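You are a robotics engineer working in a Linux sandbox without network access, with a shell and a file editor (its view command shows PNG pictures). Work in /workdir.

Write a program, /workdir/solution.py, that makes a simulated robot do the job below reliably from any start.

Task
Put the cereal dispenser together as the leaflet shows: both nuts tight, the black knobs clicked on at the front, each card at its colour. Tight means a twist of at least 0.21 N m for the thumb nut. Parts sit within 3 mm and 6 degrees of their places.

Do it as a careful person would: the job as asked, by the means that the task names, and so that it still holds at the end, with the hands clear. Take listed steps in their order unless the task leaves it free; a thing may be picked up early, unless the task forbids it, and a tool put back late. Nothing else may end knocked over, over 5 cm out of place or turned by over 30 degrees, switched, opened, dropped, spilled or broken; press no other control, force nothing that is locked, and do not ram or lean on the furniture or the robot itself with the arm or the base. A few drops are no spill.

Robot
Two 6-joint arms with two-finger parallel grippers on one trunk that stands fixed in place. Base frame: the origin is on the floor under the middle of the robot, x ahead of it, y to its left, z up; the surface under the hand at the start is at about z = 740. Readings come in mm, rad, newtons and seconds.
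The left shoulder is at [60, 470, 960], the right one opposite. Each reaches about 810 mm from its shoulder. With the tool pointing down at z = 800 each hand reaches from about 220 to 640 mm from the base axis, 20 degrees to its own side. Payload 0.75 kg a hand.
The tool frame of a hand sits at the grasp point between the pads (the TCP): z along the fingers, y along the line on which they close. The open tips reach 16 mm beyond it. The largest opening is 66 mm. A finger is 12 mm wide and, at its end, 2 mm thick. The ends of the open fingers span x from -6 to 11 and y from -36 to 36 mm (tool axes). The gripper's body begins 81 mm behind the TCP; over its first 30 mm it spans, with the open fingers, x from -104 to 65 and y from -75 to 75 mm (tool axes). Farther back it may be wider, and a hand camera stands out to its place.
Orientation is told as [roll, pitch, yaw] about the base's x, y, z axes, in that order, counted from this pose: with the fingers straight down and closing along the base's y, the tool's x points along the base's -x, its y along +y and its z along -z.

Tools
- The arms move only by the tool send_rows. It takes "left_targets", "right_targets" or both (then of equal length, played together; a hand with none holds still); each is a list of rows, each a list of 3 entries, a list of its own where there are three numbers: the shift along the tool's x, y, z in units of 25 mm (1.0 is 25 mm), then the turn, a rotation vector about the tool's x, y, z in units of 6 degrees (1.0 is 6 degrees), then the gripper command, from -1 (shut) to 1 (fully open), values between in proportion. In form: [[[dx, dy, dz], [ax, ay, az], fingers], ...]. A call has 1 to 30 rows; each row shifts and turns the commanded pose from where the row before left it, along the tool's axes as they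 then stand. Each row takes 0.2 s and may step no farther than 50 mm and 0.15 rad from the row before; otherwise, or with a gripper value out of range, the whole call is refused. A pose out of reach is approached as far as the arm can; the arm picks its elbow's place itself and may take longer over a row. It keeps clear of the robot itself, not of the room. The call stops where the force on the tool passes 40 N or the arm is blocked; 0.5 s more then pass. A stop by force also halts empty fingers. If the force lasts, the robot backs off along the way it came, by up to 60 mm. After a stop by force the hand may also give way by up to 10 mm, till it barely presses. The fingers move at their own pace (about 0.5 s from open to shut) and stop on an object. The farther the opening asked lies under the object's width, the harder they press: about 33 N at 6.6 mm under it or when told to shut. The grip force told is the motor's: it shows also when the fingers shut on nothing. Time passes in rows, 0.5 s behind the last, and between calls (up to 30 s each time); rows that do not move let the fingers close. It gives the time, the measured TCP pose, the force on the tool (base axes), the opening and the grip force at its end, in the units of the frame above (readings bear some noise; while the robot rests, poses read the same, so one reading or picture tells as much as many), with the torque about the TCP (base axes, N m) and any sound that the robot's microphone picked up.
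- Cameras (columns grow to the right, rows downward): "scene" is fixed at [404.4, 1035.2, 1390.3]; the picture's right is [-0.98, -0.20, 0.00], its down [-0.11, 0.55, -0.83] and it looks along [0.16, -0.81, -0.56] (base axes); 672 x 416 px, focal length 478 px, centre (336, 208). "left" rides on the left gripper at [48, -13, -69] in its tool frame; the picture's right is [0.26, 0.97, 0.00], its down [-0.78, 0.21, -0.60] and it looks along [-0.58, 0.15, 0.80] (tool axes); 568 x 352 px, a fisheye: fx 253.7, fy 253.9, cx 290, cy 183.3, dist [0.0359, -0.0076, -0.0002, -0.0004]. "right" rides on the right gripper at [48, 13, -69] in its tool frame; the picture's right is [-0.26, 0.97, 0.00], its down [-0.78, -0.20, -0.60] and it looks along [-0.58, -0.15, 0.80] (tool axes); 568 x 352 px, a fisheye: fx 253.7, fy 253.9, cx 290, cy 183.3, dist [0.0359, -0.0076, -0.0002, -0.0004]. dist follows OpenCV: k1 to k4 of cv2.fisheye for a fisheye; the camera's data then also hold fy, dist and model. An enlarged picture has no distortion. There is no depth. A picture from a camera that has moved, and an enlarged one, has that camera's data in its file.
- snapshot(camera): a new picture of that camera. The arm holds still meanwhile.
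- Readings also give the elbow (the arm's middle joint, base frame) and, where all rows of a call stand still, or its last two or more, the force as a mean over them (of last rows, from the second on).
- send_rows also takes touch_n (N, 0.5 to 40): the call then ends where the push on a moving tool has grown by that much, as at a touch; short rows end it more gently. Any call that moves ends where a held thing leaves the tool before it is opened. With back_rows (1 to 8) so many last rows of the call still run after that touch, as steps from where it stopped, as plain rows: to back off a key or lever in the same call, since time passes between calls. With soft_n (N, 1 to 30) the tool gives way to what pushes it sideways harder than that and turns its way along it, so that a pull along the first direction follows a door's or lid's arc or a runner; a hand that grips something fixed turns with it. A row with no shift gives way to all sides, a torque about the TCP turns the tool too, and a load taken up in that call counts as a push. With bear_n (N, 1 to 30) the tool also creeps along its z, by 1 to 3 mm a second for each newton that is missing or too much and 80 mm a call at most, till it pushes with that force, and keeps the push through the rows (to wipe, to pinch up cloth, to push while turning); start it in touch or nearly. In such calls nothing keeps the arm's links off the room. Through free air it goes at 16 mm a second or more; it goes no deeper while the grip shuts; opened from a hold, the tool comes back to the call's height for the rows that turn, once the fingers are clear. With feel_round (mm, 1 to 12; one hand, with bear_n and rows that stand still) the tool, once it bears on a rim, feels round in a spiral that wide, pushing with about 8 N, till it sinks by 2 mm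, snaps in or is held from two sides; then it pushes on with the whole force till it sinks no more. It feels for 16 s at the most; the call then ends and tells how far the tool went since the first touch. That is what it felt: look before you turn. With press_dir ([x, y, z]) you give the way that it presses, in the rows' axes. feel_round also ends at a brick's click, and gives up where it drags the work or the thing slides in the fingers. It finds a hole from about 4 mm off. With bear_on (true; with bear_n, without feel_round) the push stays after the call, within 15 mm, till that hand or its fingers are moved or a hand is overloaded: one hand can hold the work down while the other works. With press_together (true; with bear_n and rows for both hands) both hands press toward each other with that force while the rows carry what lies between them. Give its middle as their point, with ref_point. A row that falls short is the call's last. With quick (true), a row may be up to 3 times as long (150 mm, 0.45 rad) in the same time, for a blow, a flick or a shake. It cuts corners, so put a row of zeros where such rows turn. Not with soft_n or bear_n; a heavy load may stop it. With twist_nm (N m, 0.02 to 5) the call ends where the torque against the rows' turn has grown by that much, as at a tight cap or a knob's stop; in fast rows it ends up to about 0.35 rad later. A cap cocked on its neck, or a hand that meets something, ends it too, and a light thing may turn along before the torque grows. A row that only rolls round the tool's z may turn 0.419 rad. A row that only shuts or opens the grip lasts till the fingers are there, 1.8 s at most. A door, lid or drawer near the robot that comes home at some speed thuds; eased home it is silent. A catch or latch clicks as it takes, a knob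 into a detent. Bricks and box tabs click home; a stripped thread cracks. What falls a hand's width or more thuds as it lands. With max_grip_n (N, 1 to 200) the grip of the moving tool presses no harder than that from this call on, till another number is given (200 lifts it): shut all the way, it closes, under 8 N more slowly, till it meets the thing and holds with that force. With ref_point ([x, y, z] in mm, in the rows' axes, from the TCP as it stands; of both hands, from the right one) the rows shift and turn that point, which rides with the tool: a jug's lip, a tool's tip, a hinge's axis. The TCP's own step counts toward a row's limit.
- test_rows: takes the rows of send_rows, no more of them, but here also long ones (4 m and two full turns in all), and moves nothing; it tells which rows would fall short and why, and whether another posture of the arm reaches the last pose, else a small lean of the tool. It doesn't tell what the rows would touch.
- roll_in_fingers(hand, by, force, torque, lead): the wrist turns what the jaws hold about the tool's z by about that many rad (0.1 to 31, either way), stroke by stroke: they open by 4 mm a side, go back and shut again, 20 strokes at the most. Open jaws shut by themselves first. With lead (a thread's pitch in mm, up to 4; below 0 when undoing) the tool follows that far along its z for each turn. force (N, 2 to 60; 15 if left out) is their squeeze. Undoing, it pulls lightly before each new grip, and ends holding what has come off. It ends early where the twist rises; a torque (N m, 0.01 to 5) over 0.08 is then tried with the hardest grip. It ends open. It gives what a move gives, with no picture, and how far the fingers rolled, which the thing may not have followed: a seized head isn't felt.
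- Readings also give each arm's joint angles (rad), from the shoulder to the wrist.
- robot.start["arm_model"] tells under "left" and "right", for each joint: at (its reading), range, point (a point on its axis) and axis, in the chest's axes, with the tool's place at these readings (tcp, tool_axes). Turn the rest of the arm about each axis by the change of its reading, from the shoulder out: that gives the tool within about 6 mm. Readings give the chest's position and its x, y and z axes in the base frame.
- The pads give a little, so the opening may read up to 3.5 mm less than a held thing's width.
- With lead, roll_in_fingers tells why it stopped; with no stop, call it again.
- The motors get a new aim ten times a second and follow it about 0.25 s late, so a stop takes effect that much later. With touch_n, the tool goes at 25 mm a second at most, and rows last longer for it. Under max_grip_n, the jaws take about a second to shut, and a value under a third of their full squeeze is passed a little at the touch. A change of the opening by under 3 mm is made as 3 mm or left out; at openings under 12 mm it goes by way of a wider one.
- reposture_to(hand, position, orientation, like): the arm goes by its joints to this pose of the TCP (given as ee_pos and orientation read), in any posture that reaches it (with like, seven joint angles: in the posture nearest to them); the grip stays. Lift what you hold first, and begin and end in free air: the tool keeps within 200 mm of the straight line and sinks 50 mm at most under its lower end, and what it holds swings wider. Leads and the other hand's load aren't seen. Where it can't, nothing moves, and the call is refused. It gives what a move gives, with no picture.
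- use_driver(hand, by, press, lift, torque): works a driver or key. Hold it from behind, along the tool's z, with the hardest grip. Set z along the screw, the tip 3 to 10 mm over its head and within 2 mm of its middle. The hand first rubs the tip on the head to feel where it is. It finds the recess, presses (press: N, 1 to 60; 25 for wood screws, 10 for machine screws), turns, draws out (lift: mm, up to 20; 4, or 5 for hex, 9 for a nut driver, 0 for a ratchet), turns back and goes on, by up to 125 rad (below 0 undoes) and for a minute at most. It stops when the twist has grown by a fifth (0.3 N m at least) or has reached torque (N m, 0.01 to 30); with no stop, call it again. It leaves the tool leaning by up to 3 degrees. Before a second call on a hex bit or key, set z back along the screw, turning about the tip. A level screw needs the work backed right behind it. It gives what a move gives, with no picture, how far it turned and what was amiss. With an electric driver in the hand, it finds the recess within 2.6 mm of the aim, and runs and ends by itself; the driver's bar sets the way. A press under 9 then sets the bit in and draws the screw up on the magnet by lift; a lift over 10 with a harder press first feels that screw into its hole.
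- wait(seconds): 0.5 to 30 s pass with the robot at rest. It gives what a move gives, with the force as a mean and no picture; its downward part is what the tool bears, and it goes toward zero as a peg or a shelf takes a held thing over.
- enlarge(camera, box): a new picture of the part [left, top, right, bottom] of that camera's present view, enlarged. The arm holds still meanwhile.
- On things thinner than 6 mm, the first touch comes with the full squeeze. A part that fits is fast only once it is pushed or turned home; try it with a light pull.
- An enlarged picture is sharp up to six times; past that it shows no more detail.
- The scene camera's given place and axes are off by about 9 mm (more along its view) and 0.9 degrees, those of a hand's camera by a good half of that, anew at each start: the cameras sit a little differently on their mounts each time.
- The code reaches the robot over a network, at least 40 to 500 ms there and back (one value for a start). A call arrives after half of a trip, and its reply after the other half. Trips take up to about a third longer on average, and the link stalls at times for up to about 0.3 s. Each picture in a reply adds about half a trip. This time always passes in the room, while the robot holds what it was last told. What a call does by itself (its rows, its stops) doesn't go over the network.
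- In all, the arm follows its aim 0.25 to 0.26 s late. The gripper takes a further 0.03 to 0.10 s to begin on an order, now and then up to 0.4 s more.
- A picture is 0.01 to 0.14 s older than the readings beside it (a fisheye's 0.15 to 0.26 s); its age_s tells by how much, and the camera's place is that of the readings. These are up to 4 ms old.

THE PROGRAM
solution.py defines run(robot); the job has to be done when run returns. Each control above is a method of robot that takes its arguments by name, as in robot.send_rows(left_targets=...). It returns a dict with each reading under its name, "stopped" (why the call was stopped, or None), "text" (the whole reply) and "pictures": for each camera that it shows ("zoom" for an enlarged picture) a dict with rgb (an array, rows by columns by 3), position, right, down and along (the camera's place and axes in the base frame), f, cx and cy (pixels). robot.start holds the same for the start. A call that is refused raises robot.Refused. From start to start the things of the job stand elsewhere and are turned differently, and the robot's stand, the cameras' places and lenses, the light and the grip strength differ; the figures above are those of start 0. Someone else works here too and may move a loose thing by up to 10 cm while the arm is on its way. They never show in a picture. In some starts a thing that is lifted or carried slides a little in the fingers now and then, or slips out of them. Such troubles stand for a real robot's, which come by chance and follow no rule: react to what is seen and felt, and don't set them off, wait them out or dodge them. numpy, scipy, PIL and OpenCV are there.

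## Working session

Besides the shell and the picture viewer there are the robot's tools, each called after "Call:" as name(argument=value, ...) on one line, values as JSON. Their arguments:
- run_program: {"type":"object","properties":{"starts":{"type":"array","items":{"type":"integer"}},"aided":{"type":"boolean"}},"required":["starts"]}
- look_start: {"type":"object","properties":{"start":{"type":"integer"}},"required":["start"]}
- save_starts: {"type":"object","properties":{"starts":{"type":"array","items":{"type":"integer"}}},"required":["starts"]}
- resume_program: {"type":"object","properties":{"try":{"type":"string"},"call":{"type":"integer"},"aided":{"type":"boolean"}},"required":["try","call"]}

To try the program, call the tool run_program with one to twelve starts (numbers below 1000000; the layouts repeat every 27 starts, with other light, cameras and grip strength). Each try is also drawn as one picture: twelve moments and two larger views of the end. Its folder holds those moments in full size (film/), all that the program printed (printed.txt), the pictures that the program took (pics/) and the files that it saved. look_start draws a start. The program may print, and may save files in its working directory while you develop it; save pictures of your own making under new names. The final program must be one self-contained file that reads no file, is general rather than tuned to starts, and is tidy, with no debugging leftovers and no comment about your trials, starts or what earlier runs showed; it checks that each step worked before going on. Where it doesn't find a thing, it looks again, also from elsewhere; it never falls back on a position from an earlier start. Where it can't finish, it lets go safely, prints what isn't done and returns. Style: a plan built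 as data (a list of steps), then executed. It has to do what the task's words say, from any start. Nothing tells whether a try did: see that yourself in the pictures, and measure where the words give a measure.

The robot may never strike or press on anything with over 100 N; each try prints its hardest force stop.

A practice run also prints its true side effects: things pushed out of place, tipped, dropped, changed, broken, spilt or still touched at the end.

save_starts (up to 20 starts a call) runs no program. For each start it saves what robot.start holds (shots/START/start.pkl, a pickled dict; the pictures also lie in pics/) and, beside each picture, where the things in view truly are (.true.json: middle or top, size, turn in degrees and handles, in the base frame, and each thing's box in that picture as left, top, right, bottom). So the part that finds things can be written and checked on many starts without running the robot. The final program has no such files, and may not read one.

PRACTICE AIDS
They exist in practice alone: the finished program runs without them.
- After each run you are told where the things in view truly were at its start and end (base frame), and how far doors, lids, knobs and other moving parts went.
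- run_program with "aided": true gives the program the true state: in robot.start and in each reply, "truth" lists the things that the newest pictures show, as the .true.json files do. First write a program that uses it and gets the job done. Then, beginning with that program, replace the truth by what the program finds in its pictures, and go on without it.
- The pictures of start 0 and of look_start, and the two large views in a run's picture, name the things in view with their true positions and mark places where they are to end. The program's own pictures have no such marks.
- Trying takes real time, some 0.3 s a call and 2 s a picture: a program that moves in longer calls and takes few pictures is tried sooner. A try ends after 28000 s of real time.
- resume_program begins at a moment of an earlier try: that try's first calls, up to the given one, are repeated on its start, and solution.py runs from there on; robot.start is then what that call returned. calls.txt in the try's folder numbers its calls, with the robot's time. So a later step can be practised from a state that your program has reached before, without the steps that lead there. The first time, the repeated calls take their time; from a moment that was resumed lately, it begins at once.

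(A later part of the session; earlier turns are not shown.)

Call:
resume_program(try="023_start3", call=434, aided=true)

```text
start 3: the program ran to its end; ended at 890 s after 152 calls; force stops 0; side effects: none; picture: runs/024_start3/film.png
truly, at the start (base frame, mm): cereal stand middle [621.0, -138.0, 806.0], turned 176.0 degrees; crumb pan middle [313.0, -86.0, 749.0], turned -84.0 degrees; bridge board middle [410.0, -100.0, 746.0], turned -95.0 degrees; cereal chute middle [336.0, 237.0, 782.0], turned 100.0 degrees; paddle wheel middle [397.0, 130.0, 760.0], turned -118.0 degrees; cereal hopper middle [529.0, 137.0, 789.0], turned -120.0 degrees; hopper lid middle [484.0, 384.0, 756.0], turned -15.0 degrees; cereal chute middle [519.0, -270.0, 782.0], turned 49.0 degrees; paddle wheel middle [384.0, -329.0, 760.0], turned -95.0 degrees; cereal hopper middle [690.0, -310.0, 789.0], turned -73.0 degrees; hopper lid middle [592.0, -519.0, 756.0], turned 136.0 degrees; name card middle [344.0, -462.0, 766.0], turned -64.0 degrees; name card middle [387.0, -441.0, 766.0], turned -64.0 degrees; thumb nut middle [324.0, 53.0, 747.0], turned -95.0 degrees; wheel knob middle [460.0, 241.0, 751.0], turned -132.0 degrees; thumb nut middle [306.0, -260.0, 747.0], turned 66.0 degrees
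truly, at the end (base frame, mm): cereal stand middle [414.0, -2.0, 806.0], turned -89.0 degrees; crumb pan middle [433.0, -3.0, 756.0], turned -89.0 degrees; bridge board middle [433.0, -2.0, 851.0], turned -89.0 degrees; cereal chute middle [336.0, 237.0, 782.0], turned 100.0 degrees; paddle wheel middle [591.0, 474.0, 760.0], turned -104.0 degrees; cereal hopper middle [578.0, 217.0, 789.0], turned -120.0 degrees; hopper lid middle [484.0, 384.0, 756.0], turned -15.0 degrees; cereal chute middle [519.0, -270.0, 782.0], turned 49.0 degrees; paddle wheel middle [384.0, -329.0, 760.0], turned -95.0 degrees; cereal hopper middle [690.0, -310.0, 789.0], turned -73.0 degrees; hopper lid middle [592.0, -519.0, 756.0], turned 136.0 degrees; name card middle [359.0, 54.0, 769.0], turned -89.0 degrees; name card middle [361.0, -62.0, 769.0], turned -89.0 degrees; thumb nut middle [431.0, 123.0, 864.0], turned -75.0 degrees; wheel knob middle [460.0, 241.0, 751.0], turned -132.0 degrees; thumb nut middle [306.0, -260.0, 747.0], turned 66.0 degrees
```

```bash
cd /workdir; W=190 dev/lg 024 '.' | sed -E 's/\[-?[0-9.]+ +-?[0-9.]+ +-?[0-9.]+ ?\] (\[[^]]*\])$/\1/' | cut -c1-165
```

```text
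== 024_start3
[436 723s] open [0.7 -0.2 -2.3 0.1 0.2 0. ] q6 0.105 lag [4. -24. -15. -13. 10. 8.] w 43.9 [0.26, 0.21, 0.0]
[438 726s] back [1.4 -0.4 -2.2 -0.3 -0.2 0. ] q6 2.777 lag [4. -24. -15. -14. 14. 23.] w 43.9 [-0.07, -0.21, -0.03]
[440 726s] gap 8.31 turned 0
[440 726s] truth ('cereal stand', [418.0, -5.0, 806.0], -91.0, 0, [740.0, 873.0]) ('thumb nut', [440.0, 120.0, 872.0], -60.0, 0, [864.0, 879.0]) ('thumb nut', [306.0
[441 728s] trimmed [0.3 0.1 -0.3 -0.5 -0.1 -0. ] q6 2.775 lag [4. -0. -16. -15. 11. 10.] w 43.9 [0.25, 0.1, 0.01]
[442 729s] shut [0.3 0.1 -0.3 -0.5 -0.1 -0. ] q6 2.775 lag [4. -0. -16. -15. 11. 10.] w 28.1 [-0.35, -0.16, -0.02]
[444 735s] rolled [0.4 -0.1 0.4 -0.3 -0.4 0. ] q6 -2.817 lag [3. -3. -13. -11. 8. 0.] w 28.1 [0.46, -0.04, 0.01]
[445 736s] open [0.3 0.1 -0.7 -0.4 -0.5 -0. ] q6 -2.822 lag [3. -3. -13. -12. 8. 5.] w 43.9 [0.05, -0.16, -0.02]
[447 740s] back [0.8 -0.8 -0.1 -0.4 0. -0. ] q6 2.777 lag [4. -24. -16. -13. 14. 23.] w 43.9 [0.08, 0.21, 0.03]
[449 740s] gap 7.5 turned 5.6
[449 740s] truth ('cereal stand', [418.0, -5.0, 806.0], -91.0, 0, [740.0, 873.0]) ('thumb nut', [440.0, 120.0, 871.0], -20.0, 0, [863.0, 878.0]) ('thumb nut', [306.0
[456 750s] trimmed [-0. -0.1 -2. 0.1 -0.1 0. ] q6 2.786 lag [4. 3. -16. -13. 13. 8.] w 43.9 [0.15, 0.18, 0.0]
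[457 751s] shut [0.1 0.3 -1.9 -0. -0. -0. ] q6 2.786 lag [4. 3. -16. -15. 13. 8.] w 28.1 [-0.19, 0.05, 0.02]
[459 756s] rolled [0.1 -0.1 -0.5 -0. -0.2 -0. ] q6 -2.806 lag [5. -3. -13. -12. 11. -0.] w 28.1 [0.13, -0.16, 0.01]
[460 757s] open [-0.1 0.2 -1.6 -0.1 -0.3 -0. ] q6 -2.82 lag [5. -4. -13. -13. 11. 14.] w 43.9 [-0.01, -0.18, -0.02]
[462 762s] back [-0. 0.6 -0.9 -0.2 -0.2 -0. ] q6 2.777 lag [4. -23. -18. -13. 15. 23.] w 43.9 [-0.13, -0.01, 0.05]
[464 762s] gap 6.3 turned 11.2
[464 762s] truth ('cereal stand', [418.0, -5.0, 806.0], -91.0, 0, [740.0, 873.0]) ('thumb nut', [440.0, 120.0, 870.0], 20.0, 0, [862.0, 877.0]) ('thumb nut', [306.0,
[465 764s] shut [-0.4 0.3 -0.8 -0.2 -0.2 0. ] q6 2.786 lag [5. -23. -17. -14. 13. 14.] w 27.7 [0.27, 0.27, 0.06]
[467 769s] rolled [-0. -0.3 -0. -0.1 -0.4 0. ] q6 -2.81 lag [5. -2. -14. -13. 13. 4.] w 27.4 [0.27, -0.17, 0.01]
[468 770s] open [-0.1 -0. -1.1 -0.2 -0.4 0. ] q6 -2.819 lag [5. -2. -14. -15. 13. 13.] w 44.6 [0.1, -0.05, -0.01]
[470 775s] back [-1.1 0.5 -0.9 -0.4 -0.5 -0. ] q6 2.782 lag [4. -23. -15. -13. 8. 18.] w 44.6 [0.15, 0.1, -0.01]
[472 775s] gap 5.31 turned 16.8
[472 775s] truth ('cereal stand', [418.0, -5.0, 806.0], -91.0, 0, [740.0, 873.0]) ('thumb nut', [440.0, 120.0, 869.0], 56.0, 0, [861.0, 876.0]) ('thumb nut', [306.0,
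[479 784s] trimmed [0.3 0.2 0.1 -0.3 -0.1 0. ] q6 2.782 lag [4. -1. -16. -14. 15. 11.] w 44.6 [-0.1, -0.05, 0.0]
[480 785s] shut [0.2 -0.1 0.1 -0.3 -0.1 -0. ] q6 2.784 lag [4. -1. -16. -14. 15. 9.] w 26.4 [-0.12, 0.03, 0.02]
[482 791s] rolled [-0.1 -0.3 1.4 -0. -0.4 -0. ] q6 -2.808 lag [4. -1. -17. -12. 13. 3.] w 26.1 [0.22, -0.16, 0.02]
[483 792s] open [-0.2 -0. 0.6 -0.1 -0.5 -0. ] q6 -2.813 lag [4. -1. -17. -14. 13. 8.] w 44.2 [-0.07, -0.22, 0.01]
[485 796s] back [-0.4 0.3 0.4 -0.4 -0.4 0. ] q6 2.773 lag [4. -23. -14. -14. 10. 27.] w 44.2 [-0.01, -0.12, -0.03]
[487 796s] gap 4.07 turned 22.4
[487 796s] truth ('cereal stand', [418.0, -5.0, 806.0], -91.0, 0, [740.0, 873.0]) ('thumb nut', [440.0, 120.0, 867.0], 92.0, 0, [860.0, 875.0]) ('thumb nut', [306.0,
[488 799s] shut [-0.2 0.2 0.4 -0.2 -0.4 -0. ] q6 2.787 lag [3. -22. -15. -12. 12. 13.] w 26.1 [-0.01, 0.42, -0.03]
[490 804s] rolled [0.1 -0.1 1.3 0.1 -0.6 0. ] q6 -2.8 lag [4. -2. -13. -12. 11. -2.] w 25.7 [0.43, 0.11, 0.03]
[491 805s] open [0. 0.2 0.2 0. -0.6 0. ] q6 -2.812 lag [4. -2. -13. -14. 11. 10.] w 43.9 [0.22, 0.13, 0.0]
[493 810s] back [0.2 0.3 0.3 -0.4 -0.4 0. ] q6 2.773 lag [4. -21. -18. -16. 16. 27.] w 43.9 [-0.07, -0.27, -0.04]
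[495 810s] gap 2.76 turned 28.0
[495 810s] truth ('cereal stand', [418.0, -5.0, 806.0], -91.0, 0, [740.0, 873.0]) ('thumb nut', [440.0, 120.0, 866.0], 134.0, 0, [859.0, 874.0]) ('thumb nut', [306.0
[496 812s] shut [-0.4 0.3 0.4 -0.3 -0.5 -0. ] q6 2.787 lag [4. -21. -17. -16. 14. 13.] w 26.4 [-0.37, -0.15, -0.07]
[498 818s] rolled [0.3 -0.3 1.4 0.3 -0.5 0. ] q6 -2.8 lag [3. -2. -15. -9. 14. -2.] w 26.1 [0.31, -0.13, 0.0]
[499 819s] open [0.2 -0.1 0.3 0.2 -0.6 0. ] q6 -2.813 lag [3. -2. -15. -10. 14. 11.] w 43.9 [0.11, -0.01, 0.01]
[501 823s] back [0.4 0.1 0.1 -0.2 -0.5 0. ] q6 2.773 lag [4. -22. -15. -16. 13. 27.] w 43.9 [0.09, 0.05, -0.01]
[503 823s] gap 1.69 turned 33.6
[503 823s] truth ('cereal stand', [418.0, -5.0, 806.0], -91.0, 0, [740.0, 873.0]) ('thumb nut', [440.0, 120.0, 865.0], 178.0, 0, [858.0, 873.0]) ('thumb nut', [306.0
[504 825s] shut [0.3 0.2 0.1 -0.1 -0.6 0. ] q6 2.787 lag [3. -22. -14. -14. 12. 13.] w 26.4 [0.0, 0.4, -0.03]
[506 828s] tighten [0.7 0.3 0. -0.1 -0.5 -0. ] q6 2.714 lag [4. 1. -16. -14. 15. 4.] w 26.1 [-0.03, 0.18, 0.08]
[507 828s] tighten [0.7 0.3 0. -0.3 -0.7 -0. ] q6 2.634 lag [4. -2. -11. -14. 9. 4.] w 26.1 [-0.22, -0.32, 0.1]
[508 829s] tighten [0.7 0.3 0.1 -0.3 -0.7 0. ] q6 2.552 lag [3. -2. -11. -14. 9. 6.] w 26.1 [0.42, 0.03, 0.03]
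[509 830s] tighten [0.7 0.3 0.1 -0.4 -0.7 0. ] q6 2.471 lag [3. -2. -11. -14. 9. 7.] w 26.1 [0.31, -0.08, 0.05]
[510 831s] tighten [0.8 0.4 0.2 -0.4 -0.7 0. ] q6 2.393 lag [3. -2. -11. -14. 9. 5.] w 26.1 [0.27, -0.12, 0.03]
[511 832s] tighten [0.8 0.4 0.2 -0.5 -0.6 0. ] q6 2.314 lag [4. -2. -11. -16. 9. 4.] w 26.1 [0.2, -0.23, 0.0]
[512 832s] tighten [0.8 0.4 0.3 -0.6 -0.5 -0. ] q6 2.236 lag [3. -2. -11. -16. 8. 2.] w 26.1 [0.05, -0.28, 0.04]
[513 833s] tighten [0.9 0.4 0.3 -0.6 -0.5 -0. ] q6 2.152 lag [3. -2. -11. -16. 8. 6.] w 26.1 [0.11, -0.21, 0.03]
[514 834s] tighten [0.8 0.4 0.4 -0.7 -0.5 -0. ] q6 2.075 lag [3. -2. -11. -16. 8. 3.] w 26.1 [0.08, -0.19, 0.05]
[515 835s] tighten [0.9 0.4 0.4 -0.7 -0.4 0. ] q6 1.993 lag [3. -2. -12. -16. 8. 5.] w 26.1 [-0.1, -0.4, 0.05]
[516 835s] truth ('cereal stand', [418.0, -5.0, 806.0], -91.0, 0, [740.0, 873.0]) ('thumb nut', [440.0, 120.0, 865.0], 136.0, 0, [858.0, 873.0]) ('thumb nut', [306.0
[517 836s] tighten [0.4 0.5 -0. -0.8 -0.4 0. ] q6 1.913 lag [3. -2. -12. -16. 8. 5.] w 26.1 [-0.13, -0.4, 0.02]
[518 837s] tighten [0.4 0.7 0.1 -0.9 -0.4 0. ] q6 1.833 lag [3. -3. -11. -16. 7. 5.] w 26.1 [-0.13, -0.4, 0.01]
[519 838s] tighten [0.4 0.8 0.1 -0.9 -0.3 0. ] q6 1.754 lag [3. -3. -11. -16. 6. 4.] w 26.1 [-0.13, -0.49, 0.05]
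[520 838s] tighten [0.5 0.8 0.1 -0.9 -0.2 -0. ] q6 1.676 lag [3. -3. -12. -16. 6. 2.] w 26.1 [-0.19, -0.51, 0.05]
[521 839s] tighten [0.5 0.9 0.1 -1. -0.2 0. ] q6 1.595 lag [3. -3. -11. -16. 5. 3.] w 26.1 [0.07, -0.15, 0.07]
[522 840s] tighten [0.6 1. 0.1 -1. -0.1 0. ] q6 1.515 lag [3. -3. -12. -16. 5. 3.] w 26.1 [0.12, -0.15, 0.02]
[523 841s] tighten [0.6 1. 0.2 -1. 0. 0. ] q6 1.436 lag [3. -3. -12. -16. 5. 2.] w 26.1 [0.14, 0.04, 0.12]
[524 842s] tighten [0.6 1.1 0.3 -1. 0.1 -0. ] q6 1.356 lag [3. -2. -13. -16. 6. 2.] w 26.1 [0.22, 0.39, 0.13]
[525 843s] tighten [0.7 1.1 0.3 -1. 0.2 -0. ] q6 1.274 lag [3. -2. -13. -16. 5. 4.] w 26.1 [-0.27, -0.38, 0.05]
[526 843s] tighten [0.7 1.1 0.1 -1. 0.2 -0. ] q6 1.196 lag [3. -2. -13. -16. 5. 2.] w 26.1 [0.19, 0.38, 0.14]
[527 843s] truth ('cereal stand', [418.0, -5.0, 806.0], -91.0, 0, [740.0, 873.0]) ('thumb nut', [440.0, 120.0, 865.0], 91.0, 0, [857.0, 872.0]) ('thumb nut', [306.0,
[528 844s] tighten [0.8 1.3 0.1 -1. 0.3 -0. ] q6 1.114 lag [3. -2. -13. -16. 5. 4.] w 26.1 [-0.35, -0.35, 0.0]
[529 845s] tighten [0.8 1.3 0.2 -1. 0.4 0. ] q6 1.033 lag [4. -1. -14. -16. 6. 5.] w 26.1 [0.18, 0.37, 0.07]
[530 846s] tighten [0.8 1.4 0.2 -0.9 0.5 0. ] q6 0.958 lag [4. -1. -15. -16. 5. 0.] w 26.1 [-0.04, 0.12, 0.09]
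[531 847s] tighten [0.9 1.4 0.3 -0.9 0.6 0. ] q6 0.878 lag [4. -1. -15. -16. 5. 0.] w 26.1 [-0.14, 0.0, 0.1]
[532 848s] tighten [0.9 1.4 0.3 -0.8 0.6 0. ] q6 0.796 lag [4. -1. -15. -16. 5. 2.] w 26.1 [-0.29, -0.18, 0.05]
[533 848s] tighten [0.9 1.6 0.5 -0.9 0.7 -0. ] q6 0.717 lag [4. -2. -15. -14. 5. 1.] w 26.1 [-0.24, -0.09, 0.11]
[534 849s] tighten [1. 1.6 0.5 -0.8 0.7 0. ] q6 0.635 lag [4. -2. -15. -14. 5. 3.] w 26.1 [-0.28, -0.1, 0.1]
[535 850s] tighten [1.1 1.6 0.6 -0.8 0.8 0. ] q6 0.557 lag [4. -2. -15. -14. 5. 1.] w 26.1 [-0.13, 0.07, 0.09]
[536 851s] tighten [1.2 1.6 0.6 -0.7 0.9 -0. ] q6 0.476 lag [4. -2. -15. -14. 5. 2.] w 26.1 [-0.12, -0.01, 0.06]
[537 852s] tighten [1.3 1.6 0.6 -0.7 0.9 -0. ] q6 0.4 lag [4. -2. -15. -13. 5. -2.] w 26.1 [-0.12, 0.01, 0.07]
[538 852s] truth ('cereal stand', [418.0, -5.0, 806.0], -91.0, 0, [740.0, 873.0]) ('thumb nut', [440.0, 120.0, 865.0], 47.0, 0, [857.0, 872.0]) ('thumb nut', [306.0,
[539 853s] tighten [1.3 1.6 0.6 -0.6 1. -0. ] q6 0.312 lag [4. -2. -15. -13. 5. 6.] w 26.1 [-0.09, -0.01, 0.05]
[540 854s] tighten [1.3 1.7 0.5 -0.5 1. 0. ] q6 0.237 lag [5. -2. -15. -13. 5. 1.] w 26.1 [0.05, 0.14, 0.1]
[541 854s] tighten [1.3 1.8 0.6 -0.5 1. -0. ] q6 0.157 lag [4. -2. -15. -11. 5. 1.] w 26.1 [0.11, 0.19, 0.12]
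[542 855s] tighten [1.5 1.7 0.6 -0.4 1. 0. ] q6 0.079 lag [4. -2. -15. -11. 5. -1.] w 26.1 [0.25, 0.28, 0.12]
[543 856s] tighten [1.6 1.7 0.6 -0.3 1.1 0. ] q6 0.0 lag [5. -2. -15. -11. 5. -2.] w 26.1 [0.2, 0.21, 0.07]
[544 857s] tighten [1.8 1.7 0.6 -0.2 1.1 0. ] q6 -0.082 lag [5. -2. -15. -11. 5. 0.] w 26.1 [0.1, -0.01, 0.07]
[545 858s] tighten [1.9 1.6 0.6 -0.2 1.1 -0. ] q6 -0.161 lag [4. -2. -15. -9. 5. -1.] w 26.1 [0.32, 0.31, 0.07]
[546 858s] tighten [2. 1.5 0.6 -0.1 1.2 0. ] q6 -0.239 lag [4. -2. -14. -9. 4. -3.] w 26.1 [-0.22, -0.32, 0.1]
[547 860s] tighten [2.1 1.4 0.6 0.1 1.2 -0. ] q6 -0.323 lag [5. -2. -14. -11. 4. 1.] w 26.1 [0.36, 0.17, 0.08]
[548 860s] tighten [2.1 1.2 0.7 0. 1.1 -0. ] q6 -0.401 lag [4. -2. -15. -9. 5. -1.] w 26.1 [0.38, 0.29, 0.07]
[549 860s] truth ('cereal stand', [418.0, -5.0, 806.0], -91.0, 0, [740.0, 873.0]) ('thumb nut', [440.0, 120.0, 865.0], 1.0, 0, [857.0, 872.0]) ('thumb nut', [306.0, 
[550 861s] tighten [2.1 1.1 0.7 0.1 1.1 -0. ] q6 -0.48 lag [4. -2. -15. -9. 5. -2.] w 26.1 [0.09, -0.15, 0.06]
[551 862s] tighten [2.3 1.1 0.7 0.1 1.2 0. ] q6 -0.56 lag [4. -2. -15. -7. 5. -2.] w 26.1 [0.12, -0.1, 0.06]
[552 863s] tighten [2.3 1. 0.7 0.4 1. 0. ] q6 -0.641 lag [6. -2. -15. -10. 6. -1.] w 26.1 [-0.21, -0.43, 0.05]
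[553 864s] tighten [2.4 0.9 0.8 0.4 1. 0. ] q6 -0.717 lag [5. -2. -15. -9. 6. -5.] w 26.1 [0.17, -0.01, 0.09]
[554 865s] tighten [2.4 0.8 0.9 0.5 1. -0. ] q6 -0.801 lag [5. -2. -15. -9. 7. -1.] w 26.1 [-0.04, -0.21, 0.1]
[555 866s] tighten [2.4 0.7 0.7 0.5 0.9 -0. ] q6 -0.878 lag [5. -2. -15. -9. 7. -4.] w 26.1 [0.15, -0.09, 0.09]
[556 866s] tighten [2.4 0.5 0.7 0.6 0.9 0. ] q6 -0.962 lag [5. -2. -15. -9. 7. 0.] w 26.1 [0.21, -0.04, 0.08]
[557 867s] tighten [2.4 0.4 0.7 0.6 0.9 -0. ] q6 -1.038 lag [5. -2. -15. -7. 7. -4.] w 26.1 [-0.06, -0.23, 0.09]
[558 868s] tighten [2.5 0.3 0.7 0.7 0.8 -0. ] q6 -1.124 lag [5. -2. -14. -7. 7. 2.] w 26.1 [0.14, -0.08, 0.1]
[559 869s] tighten [2.4 0.2 0.7 0.7 0.8 -0. ] q6 -1.197 lag [5. -2. -15. -7. 8. -5.] w 26.1 [0.17, -0.02, 0.09]
[560 869s] truth ('cereal stand', [418.0, -5.0, 806.0], -91.0, 0, [740.0, 873.0]) ('thumb nut', [440.0, 120.0, 865.0], -44.0, 0, [857.0, 872.0]) ('thumb nut', [306.0
[561 870s] tighten [2.4 0.1 0.7 0.8 0.7 -0. ] q6 -1.283 lag [5. -2. -15. -7. 9. 1.] w 26.1 [0.11, 0.0, 0.11]
[562 871s] tighten [2.4 -0. 0.7 0.8 0.6 -0. ] q6 -1.358 lag [5. -2. -15. -7. 9. -4.] w 26.1 [0.12, 0.0, 0.14]
[563 872s] tighten [2.3 -0.1 0.7 0.8 0.6 -0. ] q6 -1.433 lag [5. -2. -15. -7. 9. -9.] w 26.1 [0.06, 0.02, 0.14]
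[564 872s] tighten [2.3 -0.2 0.7 0.8 0.5 0. ] q6 -1.506 lag [5. -2. -15. -7. 10. -16.] w 26.1 [0.06, -0.04, 0.25]
[565 873s] tighten [2.2 -0.3 0.8 0.9 0.4 -0. ] q6 -1.581 lag [5. -2. -15. -7. 10. -21.] w 26.1 [0.26, 0.03, 0.36]
[566 874s] tighten [2. -0.4 0.8 0.9 0.3 0. ] q6 -1.655 lag [5. -2. -15. -9. 11. -27.] w 26.1 [0.16, 0.0, 0.36]
[567 875s] tighten [2.5 -0.6 0.9 0.9 0.2 -0. ] q6 -1.731 lag [6. -3. -15. -9. 11. -31.] w 26.1 [0.1, 0.02, 0.47]
[568 876s] tighten [3.2 -0.6 0.9 0.8 0.1 0. ] q6 -1.81 lag [8. -3. -15. -9. 13. -32.] w 26.4 [0.12, 0.19, 0.52]
[569 876s] tighten [4.1 -0.9 0.9 0.8 0.2 0. ] q6 -1.894 lag [9. -3. -15. -7. 14. -28.] w 26.7 [0.07, 0.23, 0.51]
[570 877s] tighten [5.2 -1.2 1.1 0.7 0.2 0. ] q6 -1.988 lag [10. -3. -15. -6. 17. -14.] w 26.7 [0.09, 0.25, 0.05]
[571 877s] truth ('cereal stand', [418.0, -5.0, 806.0], -91.0, 0, [740.0, 873.0]) ('thumb nut', [440.0, 120.0, 864.0], -71.0, 0, [857.0, 872.0]) ('thumb nut', [306.0
[572 878s] tighten [5.9 -1.5 1. 0.7 0.3 0. ] q6 -2.075 lag [11. -3. -14. -4. 17. -7.] w 25.7 [0.17, 0.14, 0.11]
[573 879s] tighten [6.2 -1.7 1. 0.7 0.3 0. ] q6 -2.152 lag [11. -4. -13. -4. 19. -10.] w 24.8 [0.14, 0.22, 0.19]
[574 880s] tighten [6.9 -1.4 1.1 0.5 0.5 0. ] q6 -2.231 lag [11. -4. -13. -2. 24. -11.] w 24.1 [0.26, 0.17, 0.2]
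[575 881s] tighten [7.1 -1.6 0.7 0.4 0.4 0. ] q6 -2.3 lag [12. -4. -11. -4. 24. -22.] w 23.8 [0.07, -0.19, 0.32]
[576 882s] tighten [7.4 -2.4 0.7 0.5 0.3 0. ] q6 -2.372 lag [13. -5. -9. -4. 22. -30.] w 23.8 [-0.04, -0.25, 0.49]
[577 883s] tighten [7.2 -2.3 0.8 0.4 0.3 0. ] q6 -2.435 lag [13. -5. -9. -6. 24. -47.] w 23.8 [0.4, 0.07, 0.73]
[578 884s] tighten [6.6 -2. 0.9 0.2 0.3 0. ] q6 -2.553 lag [12. -6. -9. -9. 26. -9.] w 21.4 [-0.22, -0.27, 0.19]
[579 885s] tighten [5.9 -2. 0.6 0.4 0.2 -0. ] q6 -2.635 lag [10. -6. -8. -7. 24. -7.] w 18.8 [0.22, 0.15, 0.12]
[580 886s] tighten [5.6 -1.7 0.7 0.3 0.2 0. ] q6 -2.717 lag [9. -7. -6. -9. 24. -5.] w 17.2 [0.26, 0.15, 0.17]
[581 887s] tighten [5.3 -1.6 0.5 0.3 0.1 0. ] q6 -2.782 lag [8. -7. -5. -9. 23. -20.] w 16.2 [0.14, -0.06, 0.32]
[582 887s] truth ('cereal stand', [414.0, -2.0, 806.0], -89.0, 0, [740.0, 873.0]) ('thumb nut', [431.0, 123.0, 864.0], -75.0, 0, [857.0, 872.0]) ('thumb nut', [306.0
[583 888s] open [0.8 -1.3 3.1 0.6 -0.8 -0. ] q6 -2.806 lag [5. -7. -15. -11. 16. 4.] w 44.2 [0.26, 0.14, 0.01]
[583 888s] time: 888.4
left_ee_pos: [442.7, 120.4, 875.6]
left_orientation: [-0.047, -0.018, 2.712]
left_ft_force: [5.1, -4.2, 3.4]
left_mean force: [1.28, -0.85, 1.45]
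left_torque: [0.26, 0.14, 0.01]
left_gripper_width: 44.2
left_grasp_force: 0.1
left_joint angles: [0.756, 0.682, 0.0, 1.161, -0.04, 1.33, -2.806]
left_elbow: [230.8, 309.1, 1155.1]
right_ee_pos: [309.2, -41.0, 1009.3]
right_orientation: [-0.115, -0.813, 1.222]
right_ft_force: [-2.8, -5.2, 1.2]
right_mean force: [-2.34, -5.62, 1.09]
right_torque: [-0.19, 0.2, 0.02]
right_gripper_width: 66.0
right_grasp_force: 0.0
right_joint angles: [1.037, 0.04, 0.0, 1.911, 0.058, 0.372, -0.182]
right_elbow: [97.0, -408.0, 1257.0]
left joints allow a turn about the tool's z of: [0.175, -5.76]
chest position: [-0.1, -0.0, 959.8]
chest axes: [[1.0, 0.0, 0.0], [0.0, 1.0, 0.0], [0.0, 0.0, 1.0]]
[585 888s] truth ('cereal stand', [414.0, -2.0, 806.0], -89.0, 0, [740.0, 873.0]) ('thumb nut', [431.0, 123.0, 864.0], -75.0, 0, [857.0, 872.0]) ('thumb nut', [306.0
```

```bash
cd /workdir; cat dev/remodel.py; ls runs/019_start43/case* 2>/dev/null | wc -l; ls runs/020_start3/case* | wc -l; ls runs/024_start3
```

```text
from harness import *
import inspect
SRC=open('/workdir/src/c_parts.py').read()
GL=['STATION','POST','AXIS','POST_TOP','STUD_TOP','SLOT','PADDLES']
def maker(kind):
    if kind is CARD: body='def f():\n    return box_shape(28, 2, 42)\n'
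    else: body=re.search(r'def %s_shape\(\):\n(.+\n)+'%kind.name,SRC).group(0).replace(kind.name+'_shape','f')
    p={g:getattr(lib,g) for g in GL if re.search(r'\b%s\b'%g,body)}
    def r(m):
        v=float(m.group(0))
        if v<1.2 or (v==6 and kind is WHEEL) or (v==3 and kind is WHEEL): return m.group(0)
        p[m.group(0)]=v; return f'p["{m.group(0)}"]'
    body=re.sub(r'(?<![\w.\[])\d+\.?\d*',r,body); body=body.replace('r if r > p["4"]','r if r > 5')
    for g in GL: body=re.sub(r'\b%s\b'%g,f'p["{g}"]',body)
    code=compile(body,'m','exec')
    def f(p):
        d=dict(vars(lib),p=p); exec(code,d); return d['f']()
    return f,p
def data(kind,runs,most):
    D=[]; fs=[f for r in runs for f in glob.glob(f'/workdir/runs/{r}*/case_*.pkl')]; np.random.default_rng(0).shuffle(fs)
    for f in fs:
        w,things,views=case(f)
        for t in things:
            if t.kind is kind:
                if locate(w,t,views)<.33: continue
                D+=[[w.recall(v),t.T.copy(),1,w.bodies([t])] for v in views]
        if len(D)>=most: break
    return D
def run(kind,runs,most=70,its=6,fix=()):
    f,p=maker(kind); p0=dict(p); D=data(kind,runs,most); keys=[k for k in p if k not in fix]
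    for it in range(its):
        H=np.eye(len(keys))*.3; g=np.array([.3*(p0[k]-p[k]) for k in keys]); sh=f(p); shs=[f({**p,k:p[k]+.01}) for k in keys]
        med=np.median([d[2] for d in D])
        for d in D:
            v,T,m,others=d; c=apply(T,sh.middle)
            r=fit([v],[(sh,T)],c,spread(T,1.,40/sh.radius,c),others,starts=4); T=d[1]=r.move@T; d[2]=r.match
            if it and r.match<.8*med or r.count<40: continue
            eye=apply(inv(T),v.T[:3,3]); S=sh.segments(eye); dS=[(x.segments(eye)-S)/.01 for x in shs]
            ln=norm(S[:,1]-S[:,0],axis=1); e=np.concatenate([[i]*max(1,int(l/2)) for i,l in enumerate(ln)]); fr=np.concatenate([(np.arange(max(1,int(l/2)))+.5)/max(1,int(l/2)) for l in ln])[:,None]
            P=apply(T,S[e,0]*(1-fr)+S[e,1]*fr); ok=v.sees(P,[(sh,T)],others); e,fr,P=e[ok],fr[ok],P[ok]
            if len(P)<10: continue
            W=(S[e,1]-S[e,0])@T[:3,:3].T; uv,n,J=v.gauge(P,W,c)
            Jp=np.array([(((x[e,0]*(1-fr)+x[e,1]*fr)@T[:3,:3].T)*J[:,:3]).sum(1) for x in dS]).T
            off,st=v.crossings(uv,n,14,0); px=norm(J[:,:3],axis=1); wd=np.hypot(.7,px*max(.25,1.1*.65**it))
            w=(st*np.exp(-.5*(off/wd[:,None])**2))**2; tot=w.sum(1); pull=(w*off).sum(1)/(tot+1e-9); w=tot/(tot+.05)/np.hypot(1,.2*px)**2*.1
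            A=np.c_[J,Jp]; HH=(A.T*w)@A+np.diag([.3]*3+[3000]*3+[0]*len(keys)); gg=(A.T*w)@pull
            K=np.linalg.solve(HH[:6,:6],HH[:6,6:]); H+=HH[6:,6:]-HH[6:,:6]@K; g+=gg[6:]-K.T@gg[:6]
        dp=np.linalg.solve(H,g)*1.2
        for k,x in zip(keys,dp): p[k]+=x
        if not it: m0=np.mean([d[2] for d in D])
    sd=np.sqrt(np.diag(np.linalg.inv(H)))
    print(kind.name,' '.join(f'{k}>{p[k]:.1f}({s:.1f})' for k,s in zip(keys,sd) if s<1.2),'match',round(m0,3),np.mean([d[2] for d in D]).round(3),len(D),flush=True)
    return p,D,f(p)
if __name__=='__main__':
    ims=[]
    for name in sys.argv[2:]:
        name,*fix=name.split(':')
        p,D,sh=run(KINDS[name],sys.argv[1].split(','),fix=fix); D=[d for d in D if not d[0].fisheye or name!='STAND']; D.sort(key=lambda d:-d[2])
        ims+=[overlay(v,[(sh,T)],o,most=1200) for v,T,m,o in D[:len(D)*2//3:max(1,len(D)*2//9)][:3]]
    tile(ims,'/tmp/a.png',3)
0
56
calls.txt
case_0440.pkl
case_0449.pkl
case_0464.pkl
case_0472.pkl
case_0487.pkl
case_0495.pkl
case_0503.pkl
case_0585.pkl
film
film.png
log.txt
moves.pkl
pics
printed.txt
solution.py
state_t_504.pkl
v0440_stand.jpg
v0449_stand.jpg
v0464_stand.jpg
v0472_stand.jpg
v0487_stand.jpg
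v0495_stand.jpg
v0503_stand.jpg
v0585_stand.jpg
```

```bash
cd /workdir/dev; timeout 500 python3 remodel.py 022,023,024 NUT
```

```text
nut 8.3>8.8(0.4) 5>4.7(0.3) 14.2>14.0(0.1) 15>14.6(0.3) 4.1>4.2(0.0) match 0.6 0.607 62
```

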